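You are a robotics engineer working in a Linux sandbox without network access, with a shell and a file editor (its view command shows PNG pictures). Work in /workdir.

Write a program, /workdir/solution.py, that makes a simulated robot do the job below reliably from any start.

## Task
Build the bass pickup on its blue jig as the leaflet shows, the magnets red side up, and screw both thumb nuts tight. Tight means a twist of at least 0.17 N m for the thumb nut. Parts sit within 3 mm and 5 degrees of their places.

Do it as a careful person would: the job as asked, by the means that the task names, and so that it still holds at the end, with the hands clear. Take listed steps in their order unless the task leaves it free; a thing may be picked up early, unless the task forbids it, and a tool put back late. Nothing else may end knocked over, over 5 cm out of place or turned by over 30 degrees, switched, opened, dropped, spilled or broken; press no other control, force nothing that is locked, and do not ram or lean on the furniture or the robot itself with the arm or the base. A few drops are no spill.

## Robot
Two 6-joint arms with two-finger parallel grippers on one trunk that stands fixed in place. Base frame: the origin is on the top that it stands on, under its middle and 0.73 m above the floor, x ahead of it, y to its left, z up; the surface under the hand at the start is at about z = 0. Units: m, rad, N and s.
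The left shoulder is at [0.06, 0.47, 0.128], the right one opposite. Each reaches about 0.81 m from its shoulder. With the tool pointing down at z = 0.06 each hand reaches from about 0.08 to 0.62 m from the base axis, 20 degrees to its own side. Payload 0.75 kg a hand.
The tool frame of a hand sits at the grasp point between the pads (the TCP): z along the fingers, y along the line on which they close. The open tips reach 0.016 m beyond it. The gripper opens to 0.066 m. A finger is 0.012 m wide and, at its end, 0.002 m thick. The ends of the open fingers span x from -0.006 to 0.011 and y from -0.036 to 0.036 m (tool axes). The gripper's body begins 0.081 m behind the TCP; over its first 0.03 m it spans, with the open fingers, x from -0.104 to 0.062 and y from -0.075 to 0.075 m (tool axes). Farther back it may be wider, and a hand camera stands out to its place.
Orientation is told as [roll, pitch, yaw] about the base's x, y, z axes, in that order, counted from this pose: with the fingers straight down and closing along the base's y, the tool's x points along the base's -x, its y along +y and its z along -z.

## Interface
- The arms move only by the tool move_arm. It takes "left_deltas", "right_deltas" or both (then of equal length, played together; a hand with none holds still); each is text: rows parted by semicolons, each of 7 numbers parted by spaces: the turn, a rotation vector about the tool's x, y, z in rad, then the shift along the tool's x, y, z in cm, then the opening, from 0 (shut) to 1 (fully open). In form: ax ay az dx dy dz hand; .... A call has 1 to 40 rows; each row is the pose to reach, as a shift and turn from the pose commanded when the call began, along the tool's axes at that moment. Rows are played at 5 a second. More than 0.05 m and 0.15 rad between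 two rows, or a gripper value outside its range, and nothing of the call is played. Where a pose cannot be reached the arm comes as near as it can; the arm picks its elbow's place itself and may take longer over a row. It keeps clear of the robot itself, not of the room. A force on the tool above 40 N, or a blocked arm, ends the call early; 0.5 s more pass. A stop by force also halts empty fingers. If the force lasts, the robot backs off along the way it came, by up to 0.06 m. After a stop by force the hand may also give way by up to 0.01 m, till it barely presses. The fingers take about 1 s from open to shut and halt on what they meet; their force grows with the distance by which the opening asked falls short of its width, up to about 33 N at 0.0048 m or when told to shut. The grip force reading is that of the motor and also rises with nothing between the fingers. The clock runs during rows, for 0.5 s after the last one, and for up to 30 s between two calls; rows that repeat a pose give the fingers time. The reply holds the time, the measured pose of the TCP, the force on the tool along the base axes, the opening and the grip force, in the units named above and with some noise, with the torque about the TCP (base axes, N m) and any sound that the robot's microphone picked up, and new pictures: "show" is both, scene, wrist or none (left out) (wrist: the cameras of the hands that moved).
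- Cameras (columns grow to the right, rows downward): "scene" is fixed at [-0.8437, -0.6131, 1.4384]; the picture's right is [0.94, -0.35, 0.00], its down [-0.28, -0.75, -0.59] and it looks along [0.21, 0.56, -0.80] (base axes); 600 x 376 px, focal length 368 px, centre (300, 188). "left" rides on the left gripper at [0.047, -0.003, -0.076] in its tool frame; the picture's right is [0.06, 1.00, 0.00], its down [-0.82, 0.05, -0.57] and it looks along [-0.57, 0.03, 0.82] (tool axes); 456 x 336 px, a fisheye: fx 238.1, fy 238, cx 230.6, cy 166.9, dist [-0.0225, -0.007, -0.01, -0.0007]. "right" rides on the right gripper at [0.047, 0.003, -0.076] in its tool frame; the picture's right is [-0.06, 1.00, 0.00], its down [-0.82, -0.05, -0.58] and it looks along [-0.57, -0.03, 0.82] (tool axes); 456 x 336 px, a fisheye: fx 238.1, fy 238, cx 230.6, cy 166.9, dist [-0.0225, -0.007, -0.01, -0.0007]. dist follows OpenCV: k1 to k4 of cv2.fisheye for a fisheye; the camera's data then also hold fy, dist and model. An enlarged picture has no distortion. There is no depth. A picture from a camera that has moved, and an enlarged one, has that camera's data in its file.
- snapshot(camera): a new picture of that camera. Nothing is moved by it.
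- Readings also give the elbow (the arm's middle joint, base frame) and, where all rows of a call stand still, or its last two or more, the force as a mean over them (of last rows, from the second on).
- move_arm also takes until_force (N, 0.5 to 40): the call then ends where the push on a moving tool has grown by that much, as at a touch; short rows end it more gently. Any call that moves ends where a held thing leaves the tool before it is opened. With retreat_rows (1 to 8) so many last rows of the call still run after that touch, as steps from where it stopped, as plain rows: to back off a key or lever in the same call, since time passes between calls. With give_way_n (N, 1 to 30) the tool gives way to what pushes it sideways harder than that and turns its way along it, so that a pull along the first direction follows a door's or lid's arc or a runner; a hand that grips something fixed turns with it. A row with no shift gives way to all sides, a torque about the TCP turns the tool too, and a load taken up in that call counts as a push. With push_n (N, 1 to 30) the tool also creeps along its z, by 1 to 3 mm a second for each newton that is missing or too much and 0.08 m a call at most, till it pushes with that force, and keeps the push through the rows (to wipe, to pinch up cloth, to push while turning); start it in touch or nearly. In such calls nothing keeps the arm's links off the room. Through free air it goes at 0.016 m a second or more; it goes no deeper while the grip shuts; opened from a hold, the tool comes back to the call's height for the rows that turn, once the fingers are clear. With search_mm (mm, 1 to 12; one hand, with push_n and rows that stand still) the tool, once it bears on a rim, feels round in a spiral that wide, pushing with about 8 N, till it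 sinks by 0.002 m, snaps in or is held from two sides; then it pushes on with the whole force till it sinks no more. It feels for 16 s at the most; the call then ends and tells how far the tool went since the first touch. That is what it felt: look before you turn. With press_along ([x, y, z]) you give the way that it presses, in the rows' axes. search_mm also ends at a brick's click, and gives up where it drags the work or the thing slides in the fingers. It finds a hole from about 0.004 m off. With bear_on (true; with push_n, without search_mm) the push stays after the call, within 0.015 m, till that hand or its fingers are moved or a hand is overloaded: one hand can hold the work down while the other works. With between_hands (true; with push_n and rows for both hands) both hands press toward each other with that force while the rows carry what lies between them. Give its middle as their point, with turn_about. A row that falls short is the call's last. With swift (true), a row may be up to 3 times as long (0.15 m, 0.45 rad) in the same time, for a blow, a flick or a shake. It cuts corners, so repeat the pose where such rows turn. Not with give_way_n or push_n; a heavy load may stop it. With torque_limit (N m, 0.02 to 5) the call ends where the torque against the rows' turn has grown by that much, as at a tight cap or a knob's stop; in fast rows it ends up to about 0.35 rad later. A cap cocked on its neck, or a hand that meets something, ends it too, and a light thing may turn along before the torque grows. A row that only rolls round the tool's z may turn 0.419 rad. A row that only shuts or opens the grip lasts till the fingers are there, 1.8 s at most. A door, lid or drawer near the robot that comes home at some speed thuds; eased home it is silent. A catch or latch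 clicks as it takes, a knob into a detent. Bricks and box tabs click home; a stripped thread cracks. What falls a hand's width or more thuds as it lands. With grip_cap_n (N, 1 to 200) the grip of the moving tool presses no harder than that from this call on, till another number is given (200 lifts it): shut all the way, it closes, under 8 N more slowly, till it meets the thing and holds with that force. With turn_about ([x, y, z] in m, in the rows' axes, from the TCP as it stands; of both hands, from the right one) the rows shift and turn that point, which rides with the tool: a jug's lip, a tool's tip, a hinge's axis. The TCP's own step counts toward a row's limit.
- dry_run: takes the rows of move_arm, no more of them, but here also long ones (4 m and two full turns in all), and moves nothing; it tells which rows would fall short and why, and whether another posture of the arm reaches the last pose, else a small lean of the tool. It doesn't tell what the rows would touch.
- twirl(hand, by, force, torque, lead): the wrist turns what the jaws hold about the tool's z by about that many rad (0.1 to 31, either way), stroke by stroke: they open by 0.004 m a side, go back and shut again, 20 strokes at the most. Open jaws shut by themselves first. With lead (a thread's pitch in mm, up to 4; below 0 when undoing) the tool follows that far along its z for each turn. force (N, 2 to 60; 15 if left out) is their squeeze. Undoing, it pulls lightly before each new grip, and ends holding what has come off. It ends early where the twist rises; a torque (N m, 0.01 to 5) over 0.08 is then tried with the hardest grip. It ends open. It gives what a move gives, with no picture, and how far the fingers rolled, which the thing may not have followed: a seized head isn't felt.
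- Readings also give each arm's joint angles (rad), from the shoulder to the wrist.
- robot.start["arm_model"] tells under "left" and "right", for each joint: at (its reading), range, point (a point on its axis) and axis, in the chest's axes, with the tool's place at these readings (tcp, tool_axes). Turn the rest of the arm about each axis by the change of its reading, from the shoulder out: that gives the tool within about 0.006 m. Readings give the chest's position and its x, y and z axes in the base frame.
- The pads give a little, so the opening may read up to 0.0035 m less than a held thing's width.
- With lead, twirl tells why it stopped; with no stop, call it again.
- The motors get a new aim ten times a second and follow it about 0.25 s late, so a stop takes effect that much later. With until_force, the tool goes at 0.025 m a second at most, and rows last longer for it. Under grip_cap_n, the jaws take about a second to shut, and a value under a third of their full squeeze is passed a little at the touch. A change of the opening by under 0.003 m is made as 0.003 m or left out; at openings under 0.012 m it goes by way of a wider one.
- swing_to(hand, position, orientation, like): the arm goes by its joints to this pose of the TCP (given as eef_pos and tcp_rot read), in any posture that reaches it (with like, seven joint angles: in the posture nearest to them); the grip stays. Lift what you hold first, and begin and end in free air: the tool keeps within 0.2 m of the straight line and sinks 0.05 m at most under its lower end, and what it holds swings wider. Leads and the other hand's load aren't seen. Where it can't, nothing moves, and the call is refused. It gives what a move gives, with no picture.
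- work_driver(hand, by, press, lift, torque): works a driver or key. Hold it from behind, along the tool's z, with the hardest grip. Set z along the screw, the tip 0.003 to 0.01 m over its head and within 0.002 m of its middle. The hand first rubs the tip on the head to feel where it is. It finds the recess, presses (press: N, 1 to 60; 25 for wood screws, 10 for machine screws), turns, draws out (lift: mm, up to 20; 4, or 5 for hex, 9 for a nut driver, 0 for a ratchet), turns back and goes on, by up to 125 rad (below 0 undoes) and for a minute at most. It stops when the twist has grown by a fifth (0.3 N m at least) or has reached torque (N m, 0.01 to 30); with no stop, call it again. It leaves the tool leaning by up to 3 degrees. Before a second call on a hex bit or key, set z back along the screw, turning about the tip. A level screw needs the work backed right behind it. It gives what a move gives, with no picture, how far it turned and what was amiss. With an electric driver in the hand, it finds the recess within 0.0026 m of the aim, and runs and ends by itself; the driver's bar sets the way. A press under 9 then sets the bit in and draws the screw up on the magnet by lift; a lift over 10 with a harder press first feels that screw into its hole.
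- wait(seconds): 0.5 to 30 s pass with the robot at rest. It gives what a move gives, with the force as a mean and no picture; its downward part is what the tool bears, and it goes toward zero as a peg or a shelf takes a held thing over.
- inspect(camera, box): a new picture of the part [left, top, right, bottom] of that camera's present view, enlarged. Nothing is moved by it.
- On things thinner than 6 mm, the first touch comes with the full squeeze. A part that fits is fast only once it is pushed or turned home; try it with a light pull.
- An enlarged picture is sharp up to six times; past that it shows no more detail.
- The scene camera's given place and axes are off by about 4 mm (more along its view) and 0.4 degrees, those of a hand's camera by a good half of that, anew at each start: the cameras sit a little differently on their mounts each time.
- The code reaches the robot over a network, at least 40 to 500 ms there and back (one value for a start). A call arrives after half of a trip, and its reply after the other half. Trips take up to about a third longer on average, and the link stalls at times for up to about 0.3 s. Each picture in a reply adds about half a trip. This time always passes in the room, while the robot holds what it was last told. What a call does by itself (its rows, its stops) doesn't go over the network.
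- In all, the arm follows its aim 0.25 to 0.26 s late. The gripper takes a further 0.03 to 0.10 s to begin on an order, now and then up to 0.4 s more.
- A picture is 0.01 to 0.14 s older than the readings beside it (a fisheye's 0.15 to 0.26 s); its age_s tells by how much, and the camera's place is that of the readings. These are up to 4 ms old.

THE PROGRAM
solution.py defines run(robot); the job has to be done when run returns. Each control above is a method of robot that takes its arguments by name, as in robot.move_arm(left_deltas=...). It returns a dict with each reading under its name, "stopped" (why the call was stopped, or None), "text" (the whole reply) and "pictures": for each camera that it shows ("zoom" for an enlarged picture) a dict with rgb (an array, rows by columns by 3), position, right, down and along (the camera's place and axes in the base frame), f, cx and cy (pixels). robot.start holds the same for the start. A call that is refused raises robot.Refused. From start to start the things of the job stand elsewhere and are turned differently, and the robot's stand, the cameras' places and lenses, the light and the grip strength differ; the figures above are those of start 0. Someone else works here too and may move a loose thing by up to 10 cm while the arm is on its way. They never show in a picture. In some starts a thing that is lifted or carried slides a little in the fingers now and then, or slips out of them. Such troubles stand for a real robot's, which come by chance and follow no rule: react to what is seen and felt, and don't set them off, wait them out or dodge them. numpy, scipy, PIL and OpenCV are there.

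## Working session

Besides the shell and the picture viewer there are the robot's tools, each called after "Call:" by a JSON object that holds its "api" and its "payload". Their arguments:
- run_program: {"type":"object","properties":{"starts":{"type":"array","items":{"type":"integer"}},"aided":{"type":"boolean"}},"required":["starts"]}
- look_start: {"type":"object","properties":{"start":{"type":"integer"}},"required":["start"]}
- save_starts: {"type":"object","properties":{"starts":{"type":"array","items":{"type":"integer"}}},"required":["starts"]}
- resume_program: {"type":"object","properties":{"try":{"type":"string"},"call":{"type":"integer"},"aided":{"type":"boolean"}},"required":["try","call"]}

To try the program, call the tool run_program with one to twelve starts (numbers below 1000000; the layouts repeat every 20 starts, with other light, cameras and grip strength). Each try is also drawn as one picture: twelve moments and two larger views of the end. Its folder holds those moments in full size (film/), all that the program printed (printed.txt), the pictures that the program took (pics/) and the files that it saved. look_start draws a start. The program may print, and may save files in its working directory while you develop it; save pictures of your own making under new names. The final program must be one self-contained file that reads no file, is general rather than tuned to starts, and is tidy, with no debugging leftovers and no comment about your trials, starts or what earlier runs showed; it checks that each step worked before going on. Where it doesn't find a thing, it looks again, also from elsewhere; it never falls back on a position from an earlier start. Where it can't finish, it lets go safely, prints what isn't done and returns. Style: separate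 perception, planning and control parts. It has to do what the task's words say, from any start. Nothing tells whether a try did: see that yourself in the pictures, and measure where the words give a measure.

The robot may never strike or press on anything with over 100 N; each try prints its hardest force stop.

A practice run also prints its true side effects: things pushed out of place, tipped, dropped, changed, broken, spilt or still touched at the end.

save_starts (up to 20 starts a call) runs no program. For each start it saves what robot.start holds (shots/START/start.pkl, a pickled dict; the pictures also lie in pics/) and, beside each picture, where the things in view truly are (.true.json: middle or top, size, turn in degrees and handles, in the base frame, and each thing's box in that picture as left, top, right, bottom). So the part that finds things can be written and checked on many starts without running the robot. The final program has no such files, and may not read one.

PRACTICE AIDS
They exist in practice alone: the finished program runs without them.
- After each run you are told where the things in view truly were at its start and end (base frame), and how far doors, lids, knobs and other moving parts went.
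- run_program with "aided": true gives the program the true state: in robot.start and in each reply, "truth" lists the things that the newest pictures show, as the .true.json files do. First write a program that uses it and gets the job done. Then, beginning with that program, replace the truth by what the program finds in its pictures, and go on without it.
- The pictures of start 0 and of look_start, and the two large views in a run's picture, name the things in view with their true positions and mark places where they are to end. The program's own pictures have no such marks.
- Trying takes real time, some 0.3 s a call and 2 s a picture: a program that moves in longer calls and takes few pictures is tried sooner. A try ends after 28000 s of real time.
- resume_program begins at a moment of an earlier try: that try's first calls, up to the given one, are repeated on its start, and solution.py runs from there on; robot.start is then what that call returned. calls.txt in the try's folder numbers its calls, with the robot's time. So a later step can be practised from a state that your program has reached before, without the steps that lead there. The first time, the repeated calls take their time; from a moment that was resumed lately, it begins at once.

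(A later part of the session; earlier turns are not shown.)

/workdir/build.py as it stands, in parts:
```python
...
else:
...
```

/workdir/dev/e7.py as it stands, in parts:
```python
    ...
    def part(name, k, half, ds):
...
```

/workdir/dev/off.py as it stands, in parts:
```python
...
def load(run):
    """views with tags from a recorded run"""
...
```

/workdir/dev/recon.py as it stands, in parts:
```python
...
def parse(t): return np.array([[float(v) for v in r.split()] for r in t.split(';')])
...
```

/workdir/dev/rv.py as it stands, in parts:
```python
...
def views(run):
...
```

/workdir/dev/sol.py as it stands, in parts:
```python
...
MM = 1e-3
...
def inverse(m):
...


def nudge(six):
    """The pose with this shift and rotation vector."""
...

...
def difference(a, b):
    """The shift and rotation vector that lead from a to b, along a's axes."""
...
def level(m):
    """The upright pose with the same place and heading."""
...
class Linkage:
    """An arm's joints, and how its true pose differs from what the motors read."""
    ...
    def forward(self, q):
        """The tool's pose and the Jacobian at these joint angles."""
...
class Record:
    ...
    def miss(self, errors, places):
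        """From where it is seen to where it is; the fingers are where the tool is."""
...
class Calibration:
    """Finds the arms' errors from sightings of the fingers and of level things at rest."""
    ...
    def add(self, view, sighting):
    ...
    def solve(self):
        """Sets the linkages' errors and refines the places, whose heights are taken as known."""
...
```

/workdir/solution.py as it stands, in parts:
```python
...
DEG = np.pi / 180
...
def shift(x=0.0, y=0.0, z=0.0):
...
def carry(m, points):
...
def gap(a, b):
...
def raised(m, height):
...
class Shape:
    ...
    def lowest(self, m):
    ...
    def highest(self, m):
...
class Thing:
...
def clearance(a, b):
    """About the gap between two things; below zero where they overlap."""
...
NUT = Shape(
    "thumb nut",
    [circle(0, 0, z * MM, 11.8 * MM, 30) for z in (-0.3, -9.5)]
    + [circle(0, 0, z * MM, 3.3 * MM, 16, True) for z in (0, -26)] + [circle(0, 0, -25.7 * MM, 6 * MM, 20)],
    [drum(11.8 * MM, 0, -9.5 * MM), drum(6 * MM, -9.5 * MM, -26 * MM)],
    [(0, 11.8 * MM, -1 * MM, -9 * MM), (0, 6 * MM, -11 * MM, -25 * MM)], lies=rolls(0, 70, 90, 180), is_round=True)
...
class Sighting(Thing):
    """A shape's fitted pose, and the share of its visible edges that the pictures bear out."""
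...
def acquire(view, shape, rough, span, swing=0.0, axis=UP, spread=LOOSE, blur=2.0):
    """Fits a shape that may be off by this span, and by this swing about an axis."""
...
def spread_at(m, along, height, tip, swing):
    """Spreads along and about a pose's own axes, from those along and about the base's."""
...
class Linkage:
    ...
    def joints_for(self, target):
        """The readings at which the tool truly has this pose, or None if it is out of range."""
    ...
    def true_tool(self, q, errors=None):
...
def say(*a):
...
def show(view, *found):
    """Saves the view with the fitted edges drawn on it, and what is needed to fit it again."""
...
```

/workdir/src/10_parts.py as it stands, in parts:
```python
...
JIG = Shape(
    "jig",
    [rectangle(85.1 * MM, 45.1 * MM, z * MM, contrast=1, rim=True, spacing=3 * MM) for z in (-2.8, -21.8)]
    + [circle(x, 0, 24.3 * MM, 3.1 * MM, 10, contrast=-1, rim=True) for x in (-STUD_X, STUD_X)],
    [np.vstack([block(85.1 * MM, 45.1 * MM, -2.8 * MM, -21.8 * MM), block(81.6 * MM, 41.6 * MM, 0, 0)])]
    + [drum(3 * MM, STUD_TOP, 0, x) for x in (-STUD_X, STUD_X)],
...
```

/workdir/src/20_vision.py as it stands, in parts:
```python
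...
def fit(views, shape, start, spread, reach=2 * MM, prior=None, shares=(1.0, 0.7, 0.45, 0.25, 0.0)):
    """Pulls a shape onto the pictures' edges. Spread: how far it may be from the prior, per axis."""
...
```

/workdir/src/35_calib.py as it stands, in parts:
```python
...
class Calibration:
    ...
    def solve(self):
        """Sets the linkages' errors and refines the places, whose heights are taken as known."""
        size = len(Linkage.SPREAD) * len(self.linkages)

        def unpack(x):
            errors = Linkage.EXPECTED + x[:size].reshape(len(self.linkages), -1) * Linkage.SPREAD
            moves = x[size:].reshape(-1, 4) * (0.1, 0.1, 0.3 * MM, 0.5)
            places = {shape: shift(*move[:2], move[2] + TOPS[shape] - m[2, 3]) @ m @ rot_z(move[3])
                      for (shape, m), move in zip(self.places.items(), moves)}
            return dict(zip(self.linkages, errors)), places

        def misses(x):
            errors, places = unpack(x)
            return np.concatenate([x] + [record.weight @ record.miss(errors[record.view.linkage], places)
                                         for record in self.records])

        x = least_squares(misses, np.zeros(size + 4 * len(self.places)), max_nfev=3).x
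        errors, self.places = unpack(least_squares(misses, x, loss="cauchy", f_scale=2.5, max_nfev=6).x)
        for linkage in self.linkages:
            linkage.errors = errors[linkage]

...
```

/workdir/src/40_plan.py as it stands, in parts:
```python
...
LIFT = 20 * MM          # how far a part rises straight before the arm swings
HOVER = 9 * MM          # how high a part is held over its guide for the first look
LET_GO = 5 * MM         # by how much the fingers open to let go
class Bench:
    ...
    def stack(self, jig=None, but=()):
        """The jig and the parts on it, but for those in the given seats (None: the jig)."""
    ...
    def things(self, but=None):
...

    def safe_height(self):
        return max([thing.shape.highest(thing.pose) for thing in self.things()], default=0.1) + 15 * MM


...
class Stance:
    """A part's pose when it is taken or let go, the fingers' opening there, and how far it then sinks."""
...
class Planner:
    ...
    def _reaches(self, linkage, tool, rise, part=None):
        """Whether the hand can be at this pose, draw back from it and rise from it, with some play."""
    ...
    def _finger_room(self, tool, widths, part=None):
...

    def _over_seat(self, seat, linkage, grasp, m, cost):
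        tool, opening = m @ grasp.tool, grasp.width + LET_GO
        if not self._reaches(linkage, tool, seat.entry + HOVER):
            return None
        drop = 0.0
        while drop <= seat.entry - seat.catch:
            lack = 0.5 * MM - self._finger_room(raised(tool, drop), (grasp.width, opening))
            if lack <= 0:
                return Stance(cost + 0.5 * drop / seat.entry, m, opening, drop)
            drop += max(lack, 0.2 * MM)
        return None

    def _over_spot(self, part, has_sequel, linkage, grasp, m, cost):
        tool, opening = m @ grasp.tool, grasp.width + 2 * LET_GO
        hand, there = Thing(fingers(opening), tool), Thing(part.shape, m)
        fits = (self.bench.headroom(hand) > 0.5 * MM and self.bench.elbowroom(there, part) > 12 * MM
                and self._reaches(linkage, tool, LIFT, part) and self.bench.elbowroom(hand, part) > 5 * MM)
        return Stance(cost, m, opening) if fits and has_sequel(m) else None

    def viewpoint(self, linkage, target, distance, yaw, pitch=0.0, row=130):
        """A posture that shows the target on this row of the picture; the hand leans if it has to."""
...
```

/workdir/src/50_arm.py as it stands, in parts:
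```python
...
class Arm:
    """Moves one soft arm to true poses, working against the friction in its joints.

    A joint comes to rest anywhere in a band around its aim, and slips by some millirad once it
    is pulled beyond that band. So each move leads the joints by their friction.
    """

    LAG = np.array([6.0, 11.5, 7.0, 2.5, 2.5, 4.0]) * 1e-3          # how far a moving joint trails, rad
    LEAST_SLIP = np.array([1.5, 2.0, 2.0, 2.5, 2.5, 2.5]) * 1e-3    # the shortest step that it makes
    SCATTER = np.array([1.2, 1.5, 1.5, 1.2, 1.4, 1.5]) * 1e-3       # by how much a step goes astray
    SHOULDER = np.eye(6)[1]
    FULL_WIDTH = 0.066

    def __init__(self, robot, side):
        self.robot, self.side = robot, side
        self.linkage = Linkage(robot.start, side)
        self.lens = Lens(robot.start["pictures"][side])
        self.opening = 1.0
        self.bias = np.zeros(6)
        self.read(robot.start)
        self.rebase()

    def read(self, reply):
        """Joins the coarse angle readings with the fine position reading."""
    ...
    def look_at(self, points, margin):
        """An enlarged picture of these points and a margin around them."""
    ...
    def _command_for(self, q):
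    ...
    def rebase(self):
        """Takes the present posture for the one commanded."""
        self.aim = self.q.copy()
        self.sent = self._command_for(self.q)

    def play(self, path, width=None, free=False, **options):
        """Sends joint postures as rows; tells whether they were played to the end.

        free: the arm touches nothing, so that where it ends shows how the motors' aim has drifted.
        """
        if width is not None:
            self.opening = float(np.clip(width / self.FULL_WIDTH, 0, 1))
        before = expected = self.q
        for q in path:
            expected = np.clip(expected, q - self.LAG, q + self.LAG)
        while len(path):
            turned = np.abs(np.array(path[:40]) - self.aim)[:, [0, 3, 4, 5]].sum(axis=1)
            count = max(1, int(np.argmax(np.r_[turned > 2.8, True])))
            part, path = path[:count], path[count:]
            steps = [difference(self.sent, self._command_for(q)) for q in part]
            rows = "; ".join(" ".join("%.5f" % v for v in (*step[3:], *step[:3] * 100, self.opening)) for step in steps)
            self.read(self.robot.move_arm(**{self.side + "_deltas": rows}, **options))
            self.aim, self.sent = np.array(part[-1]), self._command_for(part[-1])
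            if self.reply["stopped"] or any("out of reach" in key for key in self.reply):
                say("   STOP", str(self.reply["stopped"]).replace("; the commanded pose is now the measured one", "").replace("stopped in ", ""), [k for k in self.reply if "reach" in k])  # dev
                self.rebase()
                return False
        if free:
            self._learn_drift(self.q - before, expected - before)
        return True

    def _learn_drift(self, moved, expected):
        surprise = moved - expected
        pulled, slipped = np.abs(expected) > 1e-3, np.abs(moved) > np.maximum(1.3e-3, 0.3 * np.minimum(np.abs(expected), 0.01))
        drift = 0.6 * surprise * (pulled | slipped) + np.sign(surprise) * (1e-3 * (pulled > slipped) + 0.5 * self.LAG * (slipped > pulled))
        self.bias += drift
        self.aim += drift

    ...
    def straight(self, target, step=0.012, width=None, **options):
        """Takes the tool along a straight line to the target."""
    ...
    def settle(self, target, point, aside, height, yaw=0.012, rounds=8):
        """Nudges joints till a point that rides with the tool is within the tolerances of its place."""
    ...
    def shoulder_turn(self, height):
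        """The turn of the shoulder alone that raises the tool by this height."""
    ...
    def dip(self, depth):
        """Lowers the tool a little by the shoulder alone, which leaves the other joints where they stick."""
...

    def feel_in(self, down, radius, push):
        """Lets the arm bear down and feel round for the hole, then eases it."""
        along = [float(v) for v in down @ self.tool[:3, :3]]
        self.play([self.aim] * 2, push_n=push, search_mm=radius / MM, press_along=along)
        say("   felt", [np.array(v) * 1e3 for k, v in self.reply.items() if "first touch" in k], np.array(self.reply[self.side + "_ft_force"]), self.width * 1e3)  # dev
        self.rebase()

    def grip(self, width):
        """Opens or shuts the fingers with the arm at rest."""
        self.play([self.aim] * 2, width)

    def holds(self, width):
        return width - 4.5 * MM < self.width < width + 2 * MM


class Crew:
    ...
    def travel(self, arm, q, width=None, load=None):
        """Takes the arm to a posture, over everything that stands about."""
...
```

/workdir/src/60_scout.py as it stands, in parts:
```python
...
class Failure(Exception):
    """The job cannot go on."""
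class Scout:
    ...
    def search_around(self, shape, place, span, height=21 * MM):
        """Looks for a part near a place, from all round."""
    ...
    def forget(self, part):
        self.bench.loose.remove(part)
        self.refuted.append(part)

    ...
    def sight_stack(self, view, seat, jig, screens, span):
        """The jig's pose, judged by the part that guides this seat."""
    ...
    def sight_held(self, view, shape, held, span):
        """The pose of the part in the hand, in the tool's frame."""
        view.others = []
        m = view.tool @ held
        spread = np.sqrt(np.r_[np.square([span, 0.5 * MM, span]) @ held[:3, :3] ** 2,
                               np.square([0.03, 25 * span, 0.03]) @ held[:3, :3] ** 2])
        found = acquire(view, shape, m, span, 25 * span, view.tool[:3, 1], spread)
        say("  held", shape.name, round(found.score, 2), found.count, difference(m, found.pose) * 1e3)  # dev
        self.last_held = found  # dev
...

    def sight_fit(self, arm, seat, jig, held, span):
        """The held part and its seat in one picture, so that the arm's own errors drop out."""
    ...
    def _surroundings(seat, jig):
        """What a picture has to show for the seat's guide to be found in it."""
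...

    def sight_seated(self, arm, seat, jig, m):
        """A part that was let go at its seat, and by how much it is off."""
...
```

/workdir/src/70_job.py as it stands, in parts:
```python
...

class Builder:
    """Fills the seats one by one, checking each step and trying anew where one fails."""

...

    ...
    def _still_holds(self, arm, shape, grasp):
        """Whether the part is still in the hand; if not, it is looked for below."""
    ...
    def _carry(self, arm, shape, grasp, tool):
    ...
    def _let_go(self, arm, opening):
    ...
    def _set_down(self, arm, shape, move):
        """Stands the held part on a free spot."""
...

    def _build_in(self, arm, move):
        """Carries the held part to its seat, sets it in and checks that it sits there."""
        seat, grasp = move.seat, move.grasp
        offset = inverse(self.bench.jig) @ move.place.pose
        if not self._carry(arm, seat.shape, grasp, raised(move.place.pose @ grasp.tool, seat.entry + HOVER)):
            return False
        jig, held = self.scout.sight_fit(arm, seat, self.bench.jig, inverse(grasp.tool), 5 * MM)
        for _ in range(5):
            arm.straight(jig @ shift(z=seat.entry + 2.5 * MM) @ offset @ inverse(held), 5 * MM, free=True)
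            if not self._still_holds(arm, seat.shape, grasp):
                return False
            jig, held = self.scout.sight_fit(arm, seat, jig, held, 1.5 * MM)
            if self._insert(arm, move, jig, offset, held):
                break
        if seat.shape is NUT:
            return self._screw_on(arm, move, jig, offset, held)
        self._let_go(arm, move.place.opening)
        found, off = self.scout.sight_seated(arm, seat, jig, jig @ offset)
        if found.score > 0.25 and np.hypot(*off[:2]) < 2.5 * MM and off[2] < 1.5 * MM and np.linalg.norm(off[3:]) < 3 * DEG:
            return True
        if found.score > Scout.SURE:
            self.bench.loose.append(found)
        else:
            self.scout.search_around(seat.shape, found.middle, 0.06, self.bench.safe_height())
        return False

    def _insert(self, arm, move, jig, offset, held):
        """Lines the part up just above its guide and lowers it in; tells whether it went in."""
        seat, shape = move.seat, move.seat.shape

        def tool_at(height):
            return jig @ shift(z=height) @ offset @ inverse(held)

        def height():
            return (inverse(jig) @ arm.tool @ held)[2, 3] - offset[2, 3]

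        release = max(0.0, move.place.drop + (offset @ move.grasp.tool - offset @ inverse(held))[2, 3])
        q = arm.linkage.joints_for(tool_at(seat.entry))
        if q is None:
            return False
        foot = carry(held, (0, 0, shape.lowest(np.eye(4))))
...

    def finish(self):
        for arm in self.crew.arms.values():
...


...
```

View /workdir/view/b.png

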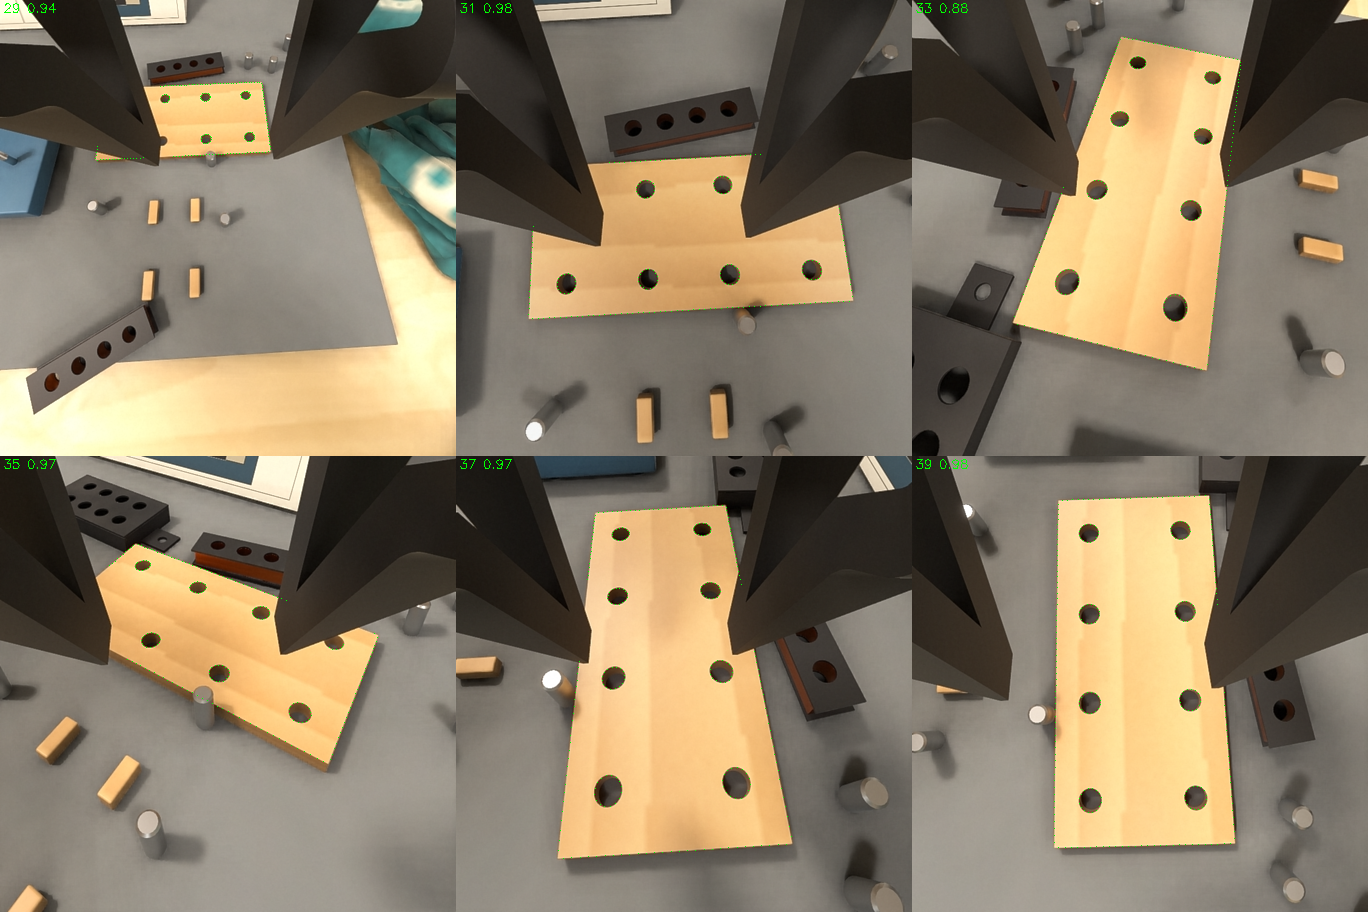

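View /workdir/view/a.png

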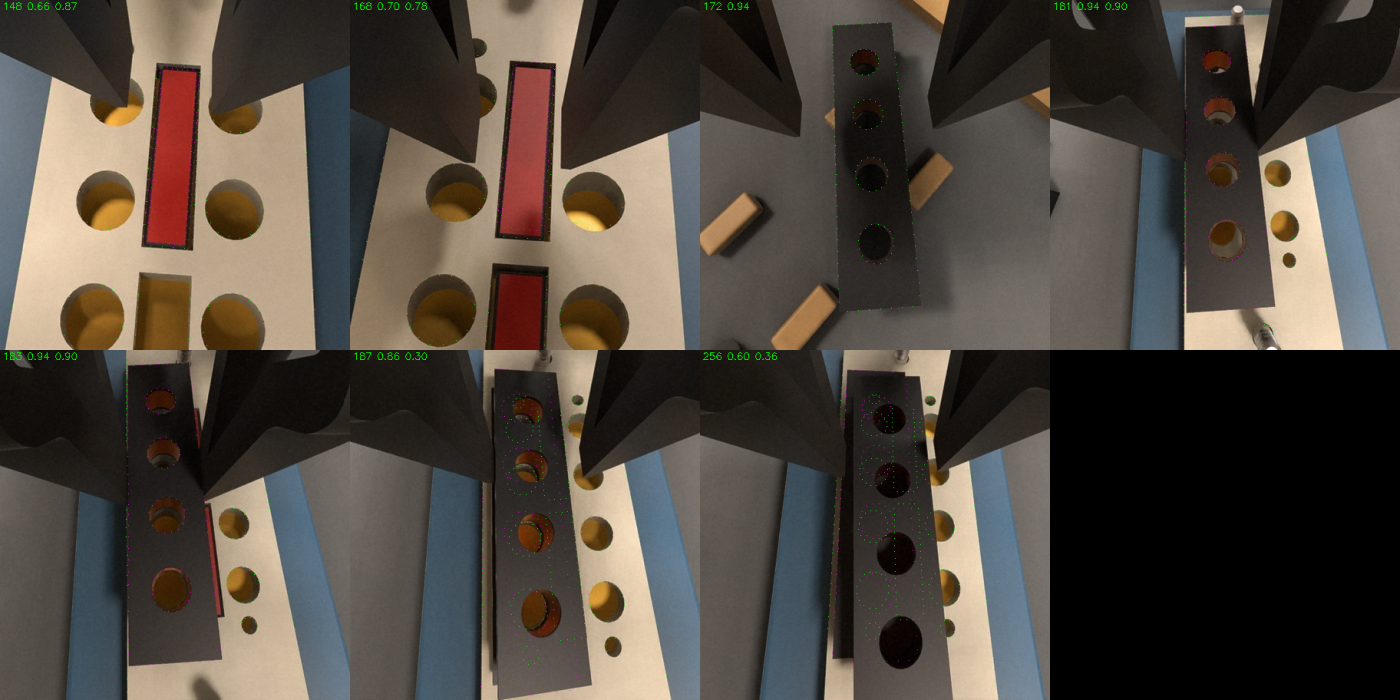

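```bash
cd /workdir/dev; cat > tr.py <<'EOF'
"""tr.py RUN lo hi: joint/tool trace"""
from rv import *
d=glob.glob('/workdir/runs/'+sys.argv[1]+'*')[0];log=pickle.load(open(d+'/log.pkl','rb'));st=log[0][2]
class R: start=st
arms={s:Arm(R,s) for s in('left','right')};n=0
rs=[tuple(map(int,a.split('-'))) for a in sys.argv[2:]]
for name,kw,r in log[1:]:
    if name=='mark': continue
    n=kw['n'] if name=='resume' else n+1
    if 'left_eef_pos' not in r: continue
    side=kw.get('hand') or ('left' if 'left_deltas' in kw else 'right');a=arms[side];q0,t0=a.q,a.linkage.forward(a.q)[0]
    for b in arms.values(): b.read(r)
    if any(lo<=n<=hi for lo,hi in rs):
        t=a.linkage.forward(a.q)[0];last=np.array(kw.get(side+'_deltas','0 0 0 0 0 0 0').split(';')[-1].split(),float)
        print(n,name[:5],side[0],{k:v for k,v in kw.items() if k in('push_n','search_mm','by')},'cmd',t0[:3,:3]@last[3:6]*10,'moved',(t[:3,3]-t0[:3,3])*1e3,'dq',((a.q-q0)*1e3).round(),'w %.1f'%(a.width*1e3),'F',r[side+'_ft_force'],(r['stopped'] or '')[28:50])
EOF
python3 tr.py 015_start5 106-109 124-126 145-147 165-167 184-186
```

```text
106 move_ l {'push_n': 6, 'search_mm': 3.0} cmd [-0.  0. -0.] moved [  0.19  -0.68 -15.51] dq [  0.   7.  41.   1. -61.  -2.] w 49.4 F [-1.2, 1.2, -0.1] : it sank and bears ag
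107 move_ l {'push_n': 6, 'search_mm': 3.0} cmd [0. 0. 0.] moved [ -0.81   1.   -11.2 ] dq [ -0.   3.  33.   2. -41.   1.] w 49.4 F [-0.3, -1.0, 1.6] : it sank and bears ag
108 move_ l {} cmd [0. 0. 0.] moved [ 1.8  -0.1   0.51] dq [-2. -3.  4. -2. -9. -0.] w 55.5 F [1.6, -2.4, 3.5] 
109 move_ l {} cmd [ 1.29  0.48 30.57] moved [-1.19  1.4  26.9 ] dq [  1. -32. -37.  -0.  69.   0.] w 55.4 F [1.6, -2.0, 0.0] 
124 move_ l {'push_n': 6, 'search_mm': 3.0} cmd [ 0. -0.  0.] moved [ -0.09  -1.19 -27.2 ] dq [ -1.  17.  65.   5. -99.  -3.] w 49.0 F [-0.6, 0.7, -0.5] : it sank and bears ag
125 move_ l {} cmd [0. 0. 0.] moved [-0.1  0.   0. ] dq [ 0.  0. -0.  0.  1.  0.] w 55.0 F [-0.8, 1.8, 0.2] 
126 move_ l {} cmd [-0.42  0.56 30.12] moved [-0.59  1.68 26.6 ] dq [  0. -27. -45.  -2.  80.  -0.] w 55.0 F [1.0, -0.4, -1.3] 
145 move_ l {'push_n': 6, 'search_mm': 3.0} cmd [-0.  0. -0.] moved [-1.3  1.4 -4.9] dq [  0. -29.  66.   1. -79.  -0.] w 6.9 F [-0.2, 1.7, 3.3] : it sank and bears ag
146 move_ l {} cmd [0. 0. 0.] moved [1.2  0.12 0.1 ] dq [-2.  0. -1. -1. -2.  0.] w 12.9 F [-0.7, 0.4, 0.4] 
147 move_ l {} cmd [ 0.14  1.62 30.18] moved [-1.91  1.49 26.98] dq [  1. -30. -44.   1.  83.  -0.] w 12.9 F [0.8, -0.6, -0.8] 
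165 move_ l {'push_n': 6, 'search_mm': 3.0} cmd [-0.  0. -0.] moved [ 1.3   0.11 -6.89] dq [ -4.  -7.  36.   5. -49.  11.] w 6.9 F [-1.8, 3.2, 7.3] 
166 move_ l {} cmd [0. 0. 0.] moved [-0.49  0.69  0.3 ] dq [ 0.  0. -1. -0.  6.  0.] w 12.9 F [-0.9, 2.2, 0.2] 
167 move_ l {} cmd [-0.93  1.92 30.37] moved [ 1.28  4.89 15.49] dq [ -7.  -6. -42.  -0.  75. -12.] w 12.9 F [-1.4, 1.4, -1.6] 
184 move_ r {'push_n': 6, 'search_mm': 3.0} cmd [ 0. -0.  0.] moved [-1.08 -0.06 -6.4 ] dq [  3. -22.  64.  -3. -68.   9.] w 20.9 F [1.7, -0.9, 5.1] 
185 move_ r {} cmd [0. 0. 0.] moved [-2.02 -1.21 -2.31] dq [ 0.  8. -9.  4. 19.  0.] w 27.0 F [-0.1, -2.2, 3.5] 
186 move_ r {} cmd [-1.68 -5.66 27.38] moved [-2.3  -7.53 13.91] dq [ -3.  -8. -35.  -1.  83.   6.] w 27.0 F [0.8, 2.3, -0.3] 
```

```bash
cd /workdir/dev; cat > b.py <<'EOF'
from rv import *
V=views('015_start8')
L={v.side:v.linkage for v in V.values()}
for l in L.values(): l.errors=Linkage.EXPECTED.copy()
recs=[]
for n,v in V.items():
    sh,m=v.found[0]
    if n in(3,19,29): continue
    f=fit([v],sh,m,np.r_[[0.02]*3,[0.02 if sh is JIG else 0.1]*3],0.5*MM);recs.append((v,f))
c=Calibration(list(L.values()))
for v,f in recs:
    if f.shape not in c.places: c.places[f.shape]=level(f.pose)
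    c.add(v,f)
    if v.n in(41,48,69):
        c.solve();print(v.n,L['right'].errors*1e3)
for r in c.records: print(r.view.n,r.shape.name[:5],(r.miss(r.view.linkage.errors,c.places)*1e3).round(1))
print({s.name:m[:3,3] for s,m in c.places.items()})
EOF
python3 b.py
```

```text
41 [ -0.28 -11.46   7.65  44.4   25.26  13.99  -0.53  -2.02  -0.91   0.4   -0.17   0.14 125.22 272.7   22.07]
48 [-34.7  -13.76  11.87  59.31  30.74  -3.15  -0.79  -3.35  -1.12   0.78  -0.46  -0.03 114.   283.    36.54]
69 [-21.51 -12.94  10.15  45.03  27.49  21.94  -0.78  -2.23  -0.87   0.42  -0.22   0.22 131.08 275.74  18.67]
5 space [  1.3  -0.2  -0.7 -19.9  -3.1   1.6]
7 space [ -2.    1.   -0.6 -19.    6.1   1.5]
9 space [  0.6   0.5   2.9 -10.8  20.6  -3.3]
11 space [  1.9  -0.3  -0.1 -23.3  10.8  -0.3]
13 space [ -1.   -3.3  -0.4 -28.2  14.8  -6.9]
15 space [ -0.1  -2.6  -0.4 -29.2   9.7   1.7]
22 jig [ -1.1  -1.2  -2.1 -19.1  15.3  -1.9]
24 jig [  1.9   0.    0.5 -16.8   4.3  -1.1]
26 jig [ -0.1   4.5   1.3  -5.9  25.1 -12.1]
31 woode [ -0.1  -0.7   1.3  19.5 -26.4   1.2]
33 woode [-0.6  0.2  0.1 26.4 -9.9  0.5]
35 woode [-0.5  0.2 -1.6 14.   5.9 -5.9]
37 woode [ -0.4  -1.2   0.6  21.1 -11.5  -3.1]
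39 woode [ 0.3  2.6 -0.5 38.2 -9.8 -0.9]
41 woode [  0.3  -0.5   1.2  23.6 -16.   -0.4]
44 jig [-0.8  0.9  0.8  3.7 -6.8  1.4]
46 jig [ 0.  -0.9  1.  14.7 -0.5  0.3]
48 jig [-1.5 -1.5 -3.3  0.2 10.5 -2.8]
51 jig [ -0.2   0.8  -0.1   1.6 -10.2   3.3]
53 jig [ 0.2 -1.1  1.2 15.3 -0.2  1.2]
55 jig [-1.4 -1.5 -2.9  5.8 11.1 -4. ]
58 jig [-0.2  1.  -0.2 15.5 -5.1  4.4]
60 jig [ 0.1 -1.2  0.8 15.8 -0.7  0.7]
62 jig [-2.3 -1.3 -3.2  5.  13.4 -5.1]
65 jig [ 0.1 -3.7  8.2 -0.4 -0.3  6.7]
67 jig [-0.1 -1.   0.7 15.2  1.7 -0.4]
69 jig [-1.2 -1.4 -2.4 14.6 12.5 -4.5]
{'spacer frame': array([0.32, 0.24, 0.03]), 'jig': array([0.32, 0.04, 0.04]), 'wooden holder': array([ 0.36, -0.18,  0.02])}
```

```bash
cd /workdir/dev; cat > b.py <<'EOF'
from rv import *
import sol
log=pickle.load(open('/workdir/runs/015_start5/log.pkl','rb'))
t=log[184][2]['text'];print([l for l in t.split('\n') if not l.startswith(('left_','right_','chest','truth'))][:8])
for run in ('015_start8','015_start5','015_start7'):
  V=views(run)
  L={v.side:v.linkage for v in V.values()}
  for l in L.values(): l.errors=Linkage.EXPECTED.copy()
  c=Calibration(list(L.values()))
  for n,v in V.items():
    sh,m=v.found[0]
    if n in(3,19,29) or n>48: continue
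    f=fit([v],sh,m,np.r_[[0.02]*3,[0.02 if sh is JIG else 0.1]*3],0.5*MM)
    if f.shape not in c.places: c.places[f.shape]=level(f.pose)
    c.add(v,f)
  ls=sol.least_squares
  sol.least_squares=lambda f,x,**k: ls(f,x,max_nfev=30)
  c.solve();sol.least_squares=ls
  for l in L.values(): print((l.errors*1e3).round(1))
  M=np.array([r.miss(r.view.linkage.errors,c.places)*1e3 for r in c.records])
  print(run,np.sqrt((M**2).mean(0)))
  if run=='015_start8':
    for r,m in zip(c.records,M): print(r.view.n,r.shape.name[:5],m.round(1),(r.weight@m/1e3).round(1))
EOF
python3 b.py
```

```text
['time: 420.6', "right joints allow a turn about the tool's z of: [0.349, -5.585]", 'the right tool went since the first touch: [-0.0014, -0.0006, -0.0005]']
[ 14.5  -4.6   4.6  -3.6 -45.1  50.1   4.    0.6  -2.   -1.9   0.7  -0.5 400.8 165.  495.3]
[-42.2  -9.9  11.3  65.1  36.  -28.5  -0.7  -4.3  -1.4   1.3  -0.7  -0.3 109.7 -30.  124.8]
015_start8 [0.15 0.23 0.39 4.89 3.42 1.33]
5 space [-0.1 -0.   0.   0.3  1.8 -1.8] [-0.8 -0.1  0.1  0.   0.6 -1. ]
7 space [ 0.2  0.1 -0.  -2.5 -3.7  0.6] [ 1.3  0.7  0.2 -0.4 -1.7  0.4]
9 space [-0.1 -0.1 -0.2  3.4  2.8 -1.6] [-0.6 -0.4 -0.4  1.8  0.9  0. ]
11 space [ 0.   0.2 -0.3 -1.7  4.1 -0.2] [ 0.3  1.  -1.8 -0.1  1.6 -0.1]
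13 space [ 0.  -0.1 -0.   0.6  4.3  0.1] [ 0.2 -0.5 -0.2  0.   1.2  0.2]
15 space [-0.1 -0.3  0.4 -8.6  2.3  1.3] [-0.5 -1.8  1.5 -1.5  0.3  0.4]
22 jig [ 0.1  0.4 -0.8 -0.9  3.8  0.5] [ 0.7  2.3 -2.1 -1.   1.3 -0.1]
24 jig [ 0.1 -0.3  0.5 -2.4 -5.7  0.4] [ 0.7 -2.   2.4 -1.2 -2.9  0. ]
26 jig [-0.2  0.  -0.1  1.8  3.8 -2.2] [-1.   0.2 -0.6  1.   1.5 -0.5]
31 woode [-0.3  0.1 -0.1  2.3  1.1  1.1] [-1.6  0.5 -0.3  0.4  0.9  0.9]
33 woode [-0.   0.   0.1  5.1 -1.5 -0.3] [-0.3  0.2  0.7  1.4 -0.6 -0.1]
35 woode [ 0.4 -0.  -0.1  3.  -0.8 -1.3] [ 2.3  0.3 -0.3  1.6  0.2 -1. ]
37 woode [-0.1  0.2  0.   3.4 -1.8 -0.6] [-0.8  1.6 -0.   1.3 -1.1 -0.7]
39 woode [ 0.1 -0.3  0.   0.8 -2.6 -0.2] [ 0.4 -1.7  0.  -0.1 -1.2 -0.1]
41 woode [-0.1 -0.1 -0.   4.4 -4.8 -0.2] [-0.5 -0.9 -0.2  1.8 -1.5  1. ]
44 jig [  0.    0.4  -0.3 -11.5  -4.   -2.4] [ 0.2  2.1 -0.2 -2.2  0.2 -1.3]
46 jig [-0.2 -0.1  0.6  1.6  4.1  0.3] [-1.  -0.7  2.8  0.8  1.8  0.3]
48 jig [  0.1  -0.4  -1.  -11.   -3.6   3.1] [ 0.6 -1.7 -1.4  0.5 -1.1  1.1]
[ -4.9  -5.9   0.8  -1.5 -24.3  -8.    1.1  -0.7  -0.2   0.4  -4.1   0.1 192.3 -99.7 529.7]
[-17.4 -11.6   5.6  54.1 -41.7 -25.2  -0.2  -1.    0.2  -0.3  -0.1  -0.3 120.8 -76.3 417.7]
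015_start5 [0.16 0.17 0.44 4.85 4.66 1.43]
[   3.    -7.4   12.1   -6.    -2.9   32.4    0.3   -0.6   -1.9    1.8    4.    -0.3  290.7 -157.7  334.9]
[-12.5  -2.6  -6.3  33.5  12.  -21.8  -0.4   0.6   0.8  -1.4   1.   -0.2 165.  516.7 276.4]
015_start7 [0.71 0.29 0.86 4.83 3.67 1.11]
```

```bash
cd /workdir/dev; cat > b.py <<'EOF'
from rv import *
log=pickle.load(open('/workdir/runs/015_start5/log.pkl','rb'))
class R: start=log[0][2]
a=Arm(R,'right')
for i in (307,309,311,312):
    n,kw,r=log[i];q0=a.q.copy();a.read(r)
    rows=np.array([x.split() for x in kw['right_deltas'].split(';')],float)
    step=nudge(np.r_[rows[-1,3:6]/100,rows[-1,:3]])
    end=a._command_for(a.q);c0=end@inverse(step);prev=a._command_for(q0)
    print(i,a.q,'implied start - measured start',difference(prev,c0)*1e3);
    if i>=311: print(rows[:,:6]);print([l for l in r['text'].split('\n') if not l.startswith(('left_','right_','chest','truth'))][:8])
EOF
python3 b.py
```

```text
307 [ 0.93  0.03  1.43 -0.17  1.67  0.96] implied start - measured start [   1.42 -231.38   16.87   68.2    39.82  -17.43]
309 [ 1.25 -0.19  1.76 -0.24  1.58  1.25] implied start - measured start [ -0.94   0.53  -1.55 -10.73  -4.48   1.47]
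311 [ 1.34 -0.13  1.66 -0.31  1.63  1.36] implied start - measured start [  -1.58 -128.76   -5.83   35.79 -139.74   49.76]
[[ 0.   -0.08  0.04  0.39  1.73 -1.82]
 [-0.   -0.05  0.03  0.44  4.75 -2.27]
 [-0.01 -0.01  0.02  0.58  7.79 -2.43]
 [-0.01  0.02  0.01  0.82 10.81 -2.29]
 [-0.01  0.06 -0.01  1.17 13.8  -1.84]
 [-0.02  0.07 -0.02  1.38 15.26 -1.51]
 [-0.02  0.07 -0.02  1.38 15.26 -1.51]
 [-0.02  0.07 -0.01  1.09 14.92 -1.67]]
['time: 702.8', "right hand out of reach, approached as far as the arm can: row 2 (row 2: the arm would meet the robot's body; short by 0.024 m and 0.017 rad)", "right joints allow a turn about the tool's z of: [1.571, -0.698]"]
312 [ 0.21  0.11  1.92  0.18  1.53 -0.08] implied start - measured start [-0.57 -0.12 -2.25 -3.66 -9.18  7.78]
[[  0.01   0.05  -0.02  -1.41  -1.     1.2 ]
 [  0.03   0.13  -0.06  -3.71  -2.6    3.63]
 [  0.03   0.22  -0.1   -5.67  -4.5    6.16]
 [  0.02   0.32  -0.14  -7.27  -6.67   8.74]
 [ -0.     0.42  -0.18  -8.46  -9.09  11.35]
 [ -0.05   0.51  -0.21  -9.19 -11.71  13.94]
 [ -0.11   0.6   -0.24  -9.43 -14.49  16.48]
 [ -0.19   0.68  -0.26  -9.14 -17.38  18.91]
 [ -0.24   0.72  -0.27  -8.79 -18.85  20.07]
 [ -0.24   0.72  -0.27  -8.79 -18.85  20.07]
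 [ -0.24   0.72  -0.27  -8.92 -18.61  20.12]]
['time: 705.7', "right joints allow a turn about the tool's z of: [3.142, -2.967]"]
```

```bash
cd /workdir; cat > dev/ed.py <<'EOF'
def sub(f,a,b):
    f='/workdir/src/'+f if '/' not in f else f
    s=open(f).read(); assert s.count(a)==1,(f,a[:60],s.count(a)); open(f,'w').write(s.replace(a,b))
def between(f,a,b,new):
    """replace from the start of a up to (not including) b"""
    f='/workdir/src/'+f
    s=open(f).read(); assert s.count(a)==1,(f,a,s.count(a)); i=s.index(a); j=s.index(b,i) if b else len(s); open(f,'w').write(s[:i]+new+s[j:])
EOF
cd dev; python3 - <<'EOF'
from ed import *
sub('35_calib.py','''np.zeros(size + 4 * len(self.places)), max_nfev=3).x
        errors, self.places = unpack(least_squares(misses, x, loss="cauchy", f_scale=2.5, max_nfev=6).x)''','''np.zeros(size + 4 * len(self.places)), x_scale=20, max_nfev=4).x
        errors, self.places = unpack(least_squares(misses, x, loss="cauchy", f_scale=2.5, max_nfev=6).x)''')
sub('50_arm.py','''        self.opening = 1.0
        self.bias = np.zeros(6)
''','''        self.opening = 1.0
''')
sub('50_arm.py','''        self.aim = self.q.copy()
        self.sent''','''        self.bias = np.zeros(6)
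        self.aim = self.q.copy()
        self.sent''')
sub('50_arm.py','''        before = expected = self.q
''','''        before = expected = self.q
        lead_in = int(np.abs(path[0] - self.aim).max() / 0.15 + gap(self.sent, self._command_for(path[0])) / 0.045)
        path = list(np.linspace(self.aim, path[0], lead_in + 2)[1:-1]) + list(path)
''')
sub('50_arm.py','''        self.bias += drift
''','''        drift = np.clip(self.bias + drift, -self.MOST_BIAS, self.MOST_BIAS) - self.bias
        self.bias += drift
''')
sub('50_arm.py','''    SHOULDER = np.eye(6)[1]
''','''    MOST_BIAS = 0.06
    SHOULDER = np.eye(6)[1]
''')
between('50_arm.py','    def feel_in','    def grip','''    def feel_in(self, down, radius, push):
        """Lets the arm bear down and feel round for the hole, then eases it."""
        along = [float(v) for v in down @ self.tool[:3, :3]]
        unstopped = self.play([self.aim] * 2, push_n=push, search_mm=radius / MM, press_along=along)
        say("   felt", [np.array(v) * 1e3 for k, v in self.reply.items() if "first touch" in k], np.array(self.reply[self.side + "_ft_force"]), self.width * 1e3)  # dev
        if unstopped:
            self.ease()

    def ease(self):
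        """Ends a push that has stayed: a stop at a touch takes the command back to where the tool is."""
        self.rebase()
        step = self.shoulder_turn(-1.5 * MM)
        self.play([self.aim + k * step for k in range(1, 11)], until_force=0.5)

''')
between('40_plan.py','    def _over_seat','    def _over_spot','''    def _over_seat(self, seat, linkage, grasp, m, cost):
        tool = m @ grasp.tool
        if not self._reaches(linkage, tool, seat.entry + HOVER):
            return None
        drop = 0.0
        while drop <= seat.entry - seat.catch:
            lack = 0.5 * MM - self._finger_room(raised(tool, drop), (grasp.width, grasp.width + LET_GO))
            if lack <= 0:
                wide = grasp.width + 2.4 * LET_GO
                roomy = self._finger_room(raised(tool, drop), [wide]) > 0.4 * MM
                return Stance(cost + 0.5 * drop / seat.entry, m, wide if roomy else grasp.width + LET_GO, drop)
            drop += max(lack, 0.2 * MM)
        return None

''')
sub('40_plan.py','''    def safe_height(self):''','''    def lift_for(self, part):
        """How far a part has to rise to be free of what it touches."""
        tops = [other.shape.highest(other.pose) for other in self.things(part) if clearance(part, other) < 3 * MM]
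        return max([LIFT] + [top + 5 * MM - part.shape.lowest(part.pose) for top in tops])

    def safe_height(self):''')
sub('60_scout.py','''np.square([0.03, 25 * span, 0.03]) @ held[:3, :3] ** 2])
        found = acquire(view, shape, m, span, 25 * span,''','''np.square([0.03, 30 * span, 0.03]) @ held[:3, :3] ** 2])
        found = acquire(view, shape, m, span, 60 * span,''')
between('60_scout.py','    def sight_seated',None,'''    def sight_seated(self, arm, seat, jig, offset):
        """The part that was let go at its seat, with its pose on the jig; None if it does not show there."""
        shape = seat.shape
        view = arm.look_at(np.vstack([carry(jig @ offset, shape.corners), self._surroundings(seat, jig)]), 6 * MM)
        jig = self.sight_stack(view, seat, jig, [Thing(shape, jig @ offset)], 3 * MM)
        m = jig @ offset
        view.others = self.bench.stack(jig)
        spread = spread_at(m, 0.6 * MM, 3 * MM, 0.03, 0.015)
        heights = np.arange(0, seat.entry + 2 * MM, 2 * MM)
        found = max((fit([view], shape, raised(m, height), spread, 1.2 * MM) for height in heights), key=Sighting.support)
        say("  seated", shape.name, round(found.score, 2), found.count, difference(m, found.pose) * 1e3); show(view, self.last, found)  # dev
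        return replace(found, pose=inverse(jig) @ found.pose) if found.score > self.SURE else None
''')
sub('70_job.py','''                self.bench.loose.remove(part)
                arm.straight(raised(arm.tool, LIFT), 7 * MM)''','''                self.bench.loose.remove(part)
                arm.straight(raised(arm.tool, self.bench.lift_for(part)), 7 * MM)''')
between('70_job.py','    def _build_in','    def finish','''    def _build_in(self, arm, move):
        """Carries the held part to its seat, sets it in and checks that it sits there."""
        seat, grasp = move.seat, move.grasp
        if not self._carry(arm, seat.shape, grasp, raised(move.place.pose @ grasp.tool, seat.entry + HOVER)):
            return False
        fitting = Fitting(arm, self.scout, move)
        for _ in range(6):
            fitting.line_up()
            if not self._still_holds(arm, seat.shape, grasp):
                return False
            if fitting.lower():
                break
        else:
            arm.straight(raised(arm.tool, seat.entry + HOVER - fitting.height()), 5 * MM)
            self._set_down(arm, seat.shape, replace(move, place=move.pick))
            return False
        if seat.shape is NUT:
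            return self._screw_on(arm, move, fitting)
        self._let_go(arm, move.place.opening)
        return self._sits(arm, seat, fitting.jig, fitting.offset)

    def _sits(self, arm, seat, jig, offset):
        """Whether the part sits in its seat; if not, it is put on the list of loose parts."""
        place = carry(jig, offset[:3, 3])
        for yaw in (0.0, 1.57, -1.57, None):
            found = self.scout.sight_seated(arm, seat, jig, offset)
            if found:
                off = difference(offset, found.pose)
                if np.hypot(*off[:2]) < 2.5 * MM and off[2] < 1.5 * MM and np.linalg.norm(off[3:]) < 3 * DEG:
                    return True
            if yaw is not None:
                self.crew.travel(arm, self.planner.viewpoint(arm.linkage, place, 0.15, yaw), arm.FULL_WIDTH)
        if found:
            self.bench.loose.append(Thing(seat.shape, self.bench.jig @ found.pose))
        else:
            self.scout.search_around(seat.shape, place, 0.06, self.bench.safe_height())
        return False

    def _screw_on(self, arm, move, fitting):
        raise Failure("nut")

''')
sub('70_job.py','''class Builder:''','''class Fitting:
    """A held part on its way into its seat. Heights count from where it is to sit."""

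    ABOVE = 2.2 * MM

    def __init__(self, arm, scout, move):
        self.arm, self.scout, self.move, self.seat = arm, scout, move, move.seat
        self.jig, self.held = scout.bench.jig, inverse(move.grasp.tool)
        self.offset = inverse(self.jig) @ move.place.pose
        self.look(5 * MM)

    def look(self, span):
        self.jig, self.held = self.scout.sight_fit(self.arm, self.seat, self.jig, self.held, span)

    def tool_at(self, height):
        return self.jig @ shift(z=height) @ self.offset @ inverse(self.held)

    def height(self):
        return (inverse(self.jig) @ self.arm.tool @ self.held)[2, 3] - self.offset[2, 3]

    def lowest_height(self):
        """The height at which the part is home or the fingers can follow no farther."""
        planned = self.move.place.drop + (self.offset @ self.move.grasp.tool)[2, 3]
        return max(0.0, planned - (self.offset @ inverse(self.held))[2, 3])

    def is_down(self):
        say("  in", self.height() * 1e3, self.lowest_height() * 1e3, difference(self.tool_at(self.height()), self.arm.tool) * 1e3)  # dev
        return self.height() < self.lowest_height() + 1.5 * MM

    def has_entered(self):
        """Whether both of the part's ends are in their guides."""
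        slope = (inverse(self.jig) @ self.arm.tool @ self.held)[2, 0]
        return self.height() + abs(slope) * 0.8 * self.seat.shape.radius < self.seat.entry - 2 * MM

    def line_up(self):
        """Brings the part just above its guide, so that the shoulder alone can lower it in."""
        arm, shape = self.arm, self.seat.shape
        arm.straight(self.tool_at(self.seat.entry + self.ABOVE + 1 * MM), 5 * MM, free=self.height() > self.seat.entry)
        self.look(1.5 * MM)
        q = arm.linkage.joints_for(self.tool_at(self.seat.entry))
        if q is not None:
            foot = carry(self.held, (0, 0, shape.lowest(np.eye(4))))
            above = arm.linkage.true_tool(q + arm.shoulder_turn(self.ABOVE))
            arm.settle(above, foot, 0.6 * MM, 1.2 * MM, 0.3 * MM / shape.radius, 6)

    def lower(self):
        """Lowers the part, feeling for the way where it is held up; tells whether it went in."""
        arm, entry = self.arm, self.seat.entry
        if gap(arm.tool, self.tool_at(self.height())) > 4 * MM:
            return False
        arm.dip(self.height() - max(self.lowest_height() - 2 * MM, entry - 5 * MM))
        for _ in range(5):
            if not self.is_down() and self.has_entered():
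                arm.straight(raised(arm.tool, self.lowest_height() - 2 * MM - self.height()), 4 * MM)
            if self.is_down():
                return True
            before = self.height()
            arm.feel_in(-self.jig[:3, 2], 3 * MM, 6)
            if self.is_down():
                return True
            self.look(5 * MM)
            if not self.has_entered() or self.height() > before - 1 * MM:
                break
        return False


class Builder:''')
EOF
cd ..; python3 build.py last=15 tries=2; python3 -c "import ast;ast.parse(open('solution.py').read())"
```

```text
(no output)
```

Call:
{"api": "run_program", "payload": {"starts": [5,7,8], "aided": true}}

```text
start 5: the program ran to its end; ended at 844 s after 430 calls; force stops 0; side effects: none; picture: runs/016_start5/film.png
truly, at the start (base frame, m): baseplate middle [0.23, 0.24, 0.021], turned -90.0 degrees; spacer frame middle [0.315, 0.24, 0.024], turned -90.0 degrees; bar magnet middle [0.388, 0.275, 0.023], turned -90.0 degrees; bar magnet middle [0.388, 0.205, 0.023], turned -90.0 degrees; wound coil middle [0.267, -0.168, 0.025], turned -132.0 degrees; wound coil middle [0.467, -0.222, 0.021], turned 95.0 degrees; pole piece middle [0.265, 0.146, 0.025], turned -55.0 degrees; pole piece middle [0.43, -0.244, 0.025], turned 30.0 degrees; pole piece middle [0.314, -0.233, 0.025], turned -13.0 degrees; pole piece middle [0.179, -0.205, 0.025], turned -115.0 degrees; pole piece middle [0.439, -0.117, 0.025], turned -172.0 degrees; pole piece middle [0.354, -0.335, 0.025], turned -169.0 degrees; pole piece middle [0.194, -0.179, 0.025], turned 78.0 degrees; pole piece middle [0.162, -0.099, 0.013], turned 172.0 degrees; pickup cover middle [0.447, 0.081, 0.02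], turned -104.0 degrees; thumb nut middle [0.196, 0.029, 0.025], turned -156.0 degrees
truly, at the end (base frame, m): baseplate middle [0.32, 0.035, 0.041], turned -90.0 degrees; spacer frame middle [0.32, 0.035, 0.047], turned -90.0 degrees; bar magnet middle [0.32, 0.015, 0.046], turned 90.0 degrees; bar magnet middle [0.32, 0.054, 0.046], turned 90.0 degrees; wound coil middle [0.332, 0.035, 0.056], turned 90.0 degrees; wound coil middle [0.308, 0.035, 0.056], turned -90.0 degrees; pole piece middle [0.331, 0.063, 0.055], turned 18.0 degrees; pole piece middle [0.332, 0.006, 0.055], turned 126.0 degrees; pole piece middle [0.331, 0.025, 0.055], turned -34.0 degrees; pole piece middle [0.308, 0.026, 0.055], turned -124.0 degrees; pole piece middle [0.331, 0.044, 0.055], turned -146.0 degrees; pole piece middle [0.309, 0.007, 0.055], turned 175.0 degrees; pole piece middle [0.308, 0.045, 0.055], turned -11.0 degrees; pole piece middle [0.308, 0.064, 0.055], turned 63.0 degrees; pickup cover middle [0.32, 0.035, 0.059], turned 90.0 degrees; thumb nut middle [0.196, 0.029, 0.025], turned -156.0 degrees

start 7: the simulator could not run this start; take another

start 8: the program ran to its end; ended at 583 s after 293 calls; force stops 0; side effects: none; picture: runs/016_start8/film.png
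truly, at the start (base frame, m): baseplate middle [0.23, 0.24, 0.021], turned -90.0 degrees; spacer frame middle [0.315, 0.24, 0.024], turned -90.0 degrees; bar magnet middle [0.388, 0.275, 0.023], turned -90.0 degrees; bar magnet middle [0.388, 0.205, 0.023], turned -90.0 degrees; wound coil middle [0.178, -0.117, 0.018], turned -65.0 degrees; wound coil middle [0.431, -0.178, 0.021], turned -81.0 degrees; pole piece middle [0.377, -0.315, 0.025], turned -148.0 degrees; pole piece middle [0.437, -0.252, 0.025], turned -139.0 degrees; pole piece middle [0.263, -0.216, 0.025], turned 77.0 degrees; pole piece middle [0.319, -0.205, 0.025], turned -32.0 degrees; pole piece middle [0.279, -0.102, 0.025], turned -125.0 degrees; pole piece middle [0.416, 0.144, 0.025], turned 62.0 degrees; pole piece middle [0.463, -0.303, 0.025], turned 90.0 degrees; pole piece middle [0.43, -0.28, 0.025], turned -178.0 degrees; pickup cover middle [0.433, -0.039, 0.02], turned -94.0 degrees; thumb nut middle [0.238, 0.113, 0.025], turned 88.0 degrees
truly, at the end (base frame, m): baseplate middle [0.32, 0.035, 0.041], turned -90.0 degrees; spacer frame middle [0.32, 0.034, 0.047], turned -90.0 degrees; bar magnet middle [0.32, 0.015, 0.046], turned 90.0 degrees; bar magnet middle [0.32, 0.054, 0.046], turned 90.0 degrees; wound coil middle [0.332, 0.034, 0.056], turned -90.0 degrees; wound coil middle [0.309, 0.034, 0.056], turned 90.0 degrees; pole piece middle [0.377, -0.315, 0.025], turned -148.0 degrees; pole piece middle [0.437, -0.252, 0.025], turned -139.0 degrees; pole piece middle [0.263, -0.216, 0.025], turned 77.0 degrees; pole piece middle [0.319, -0.205, 0.025], turned -32.0 degrees; pole piece middle [0.332, 0.063, 0.055], turned 169.0 degrees; pole piece middle [0.416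, 0.144, 0.025], turned 62.0 degrees; pole piece middle [0.463, -0.303, 0.025], turned 90.0 degrees; pole piece middle [0.43, -0.28, 0.025], turned -178.0 degrees; pickup cover middle [0.433, -0.039, 0.02], turned -94.0 degrees; thumb nut middle [0.238, 0.113, 0.025], turned 88.0 degrees
Not finished: the pole piece did not go in
```

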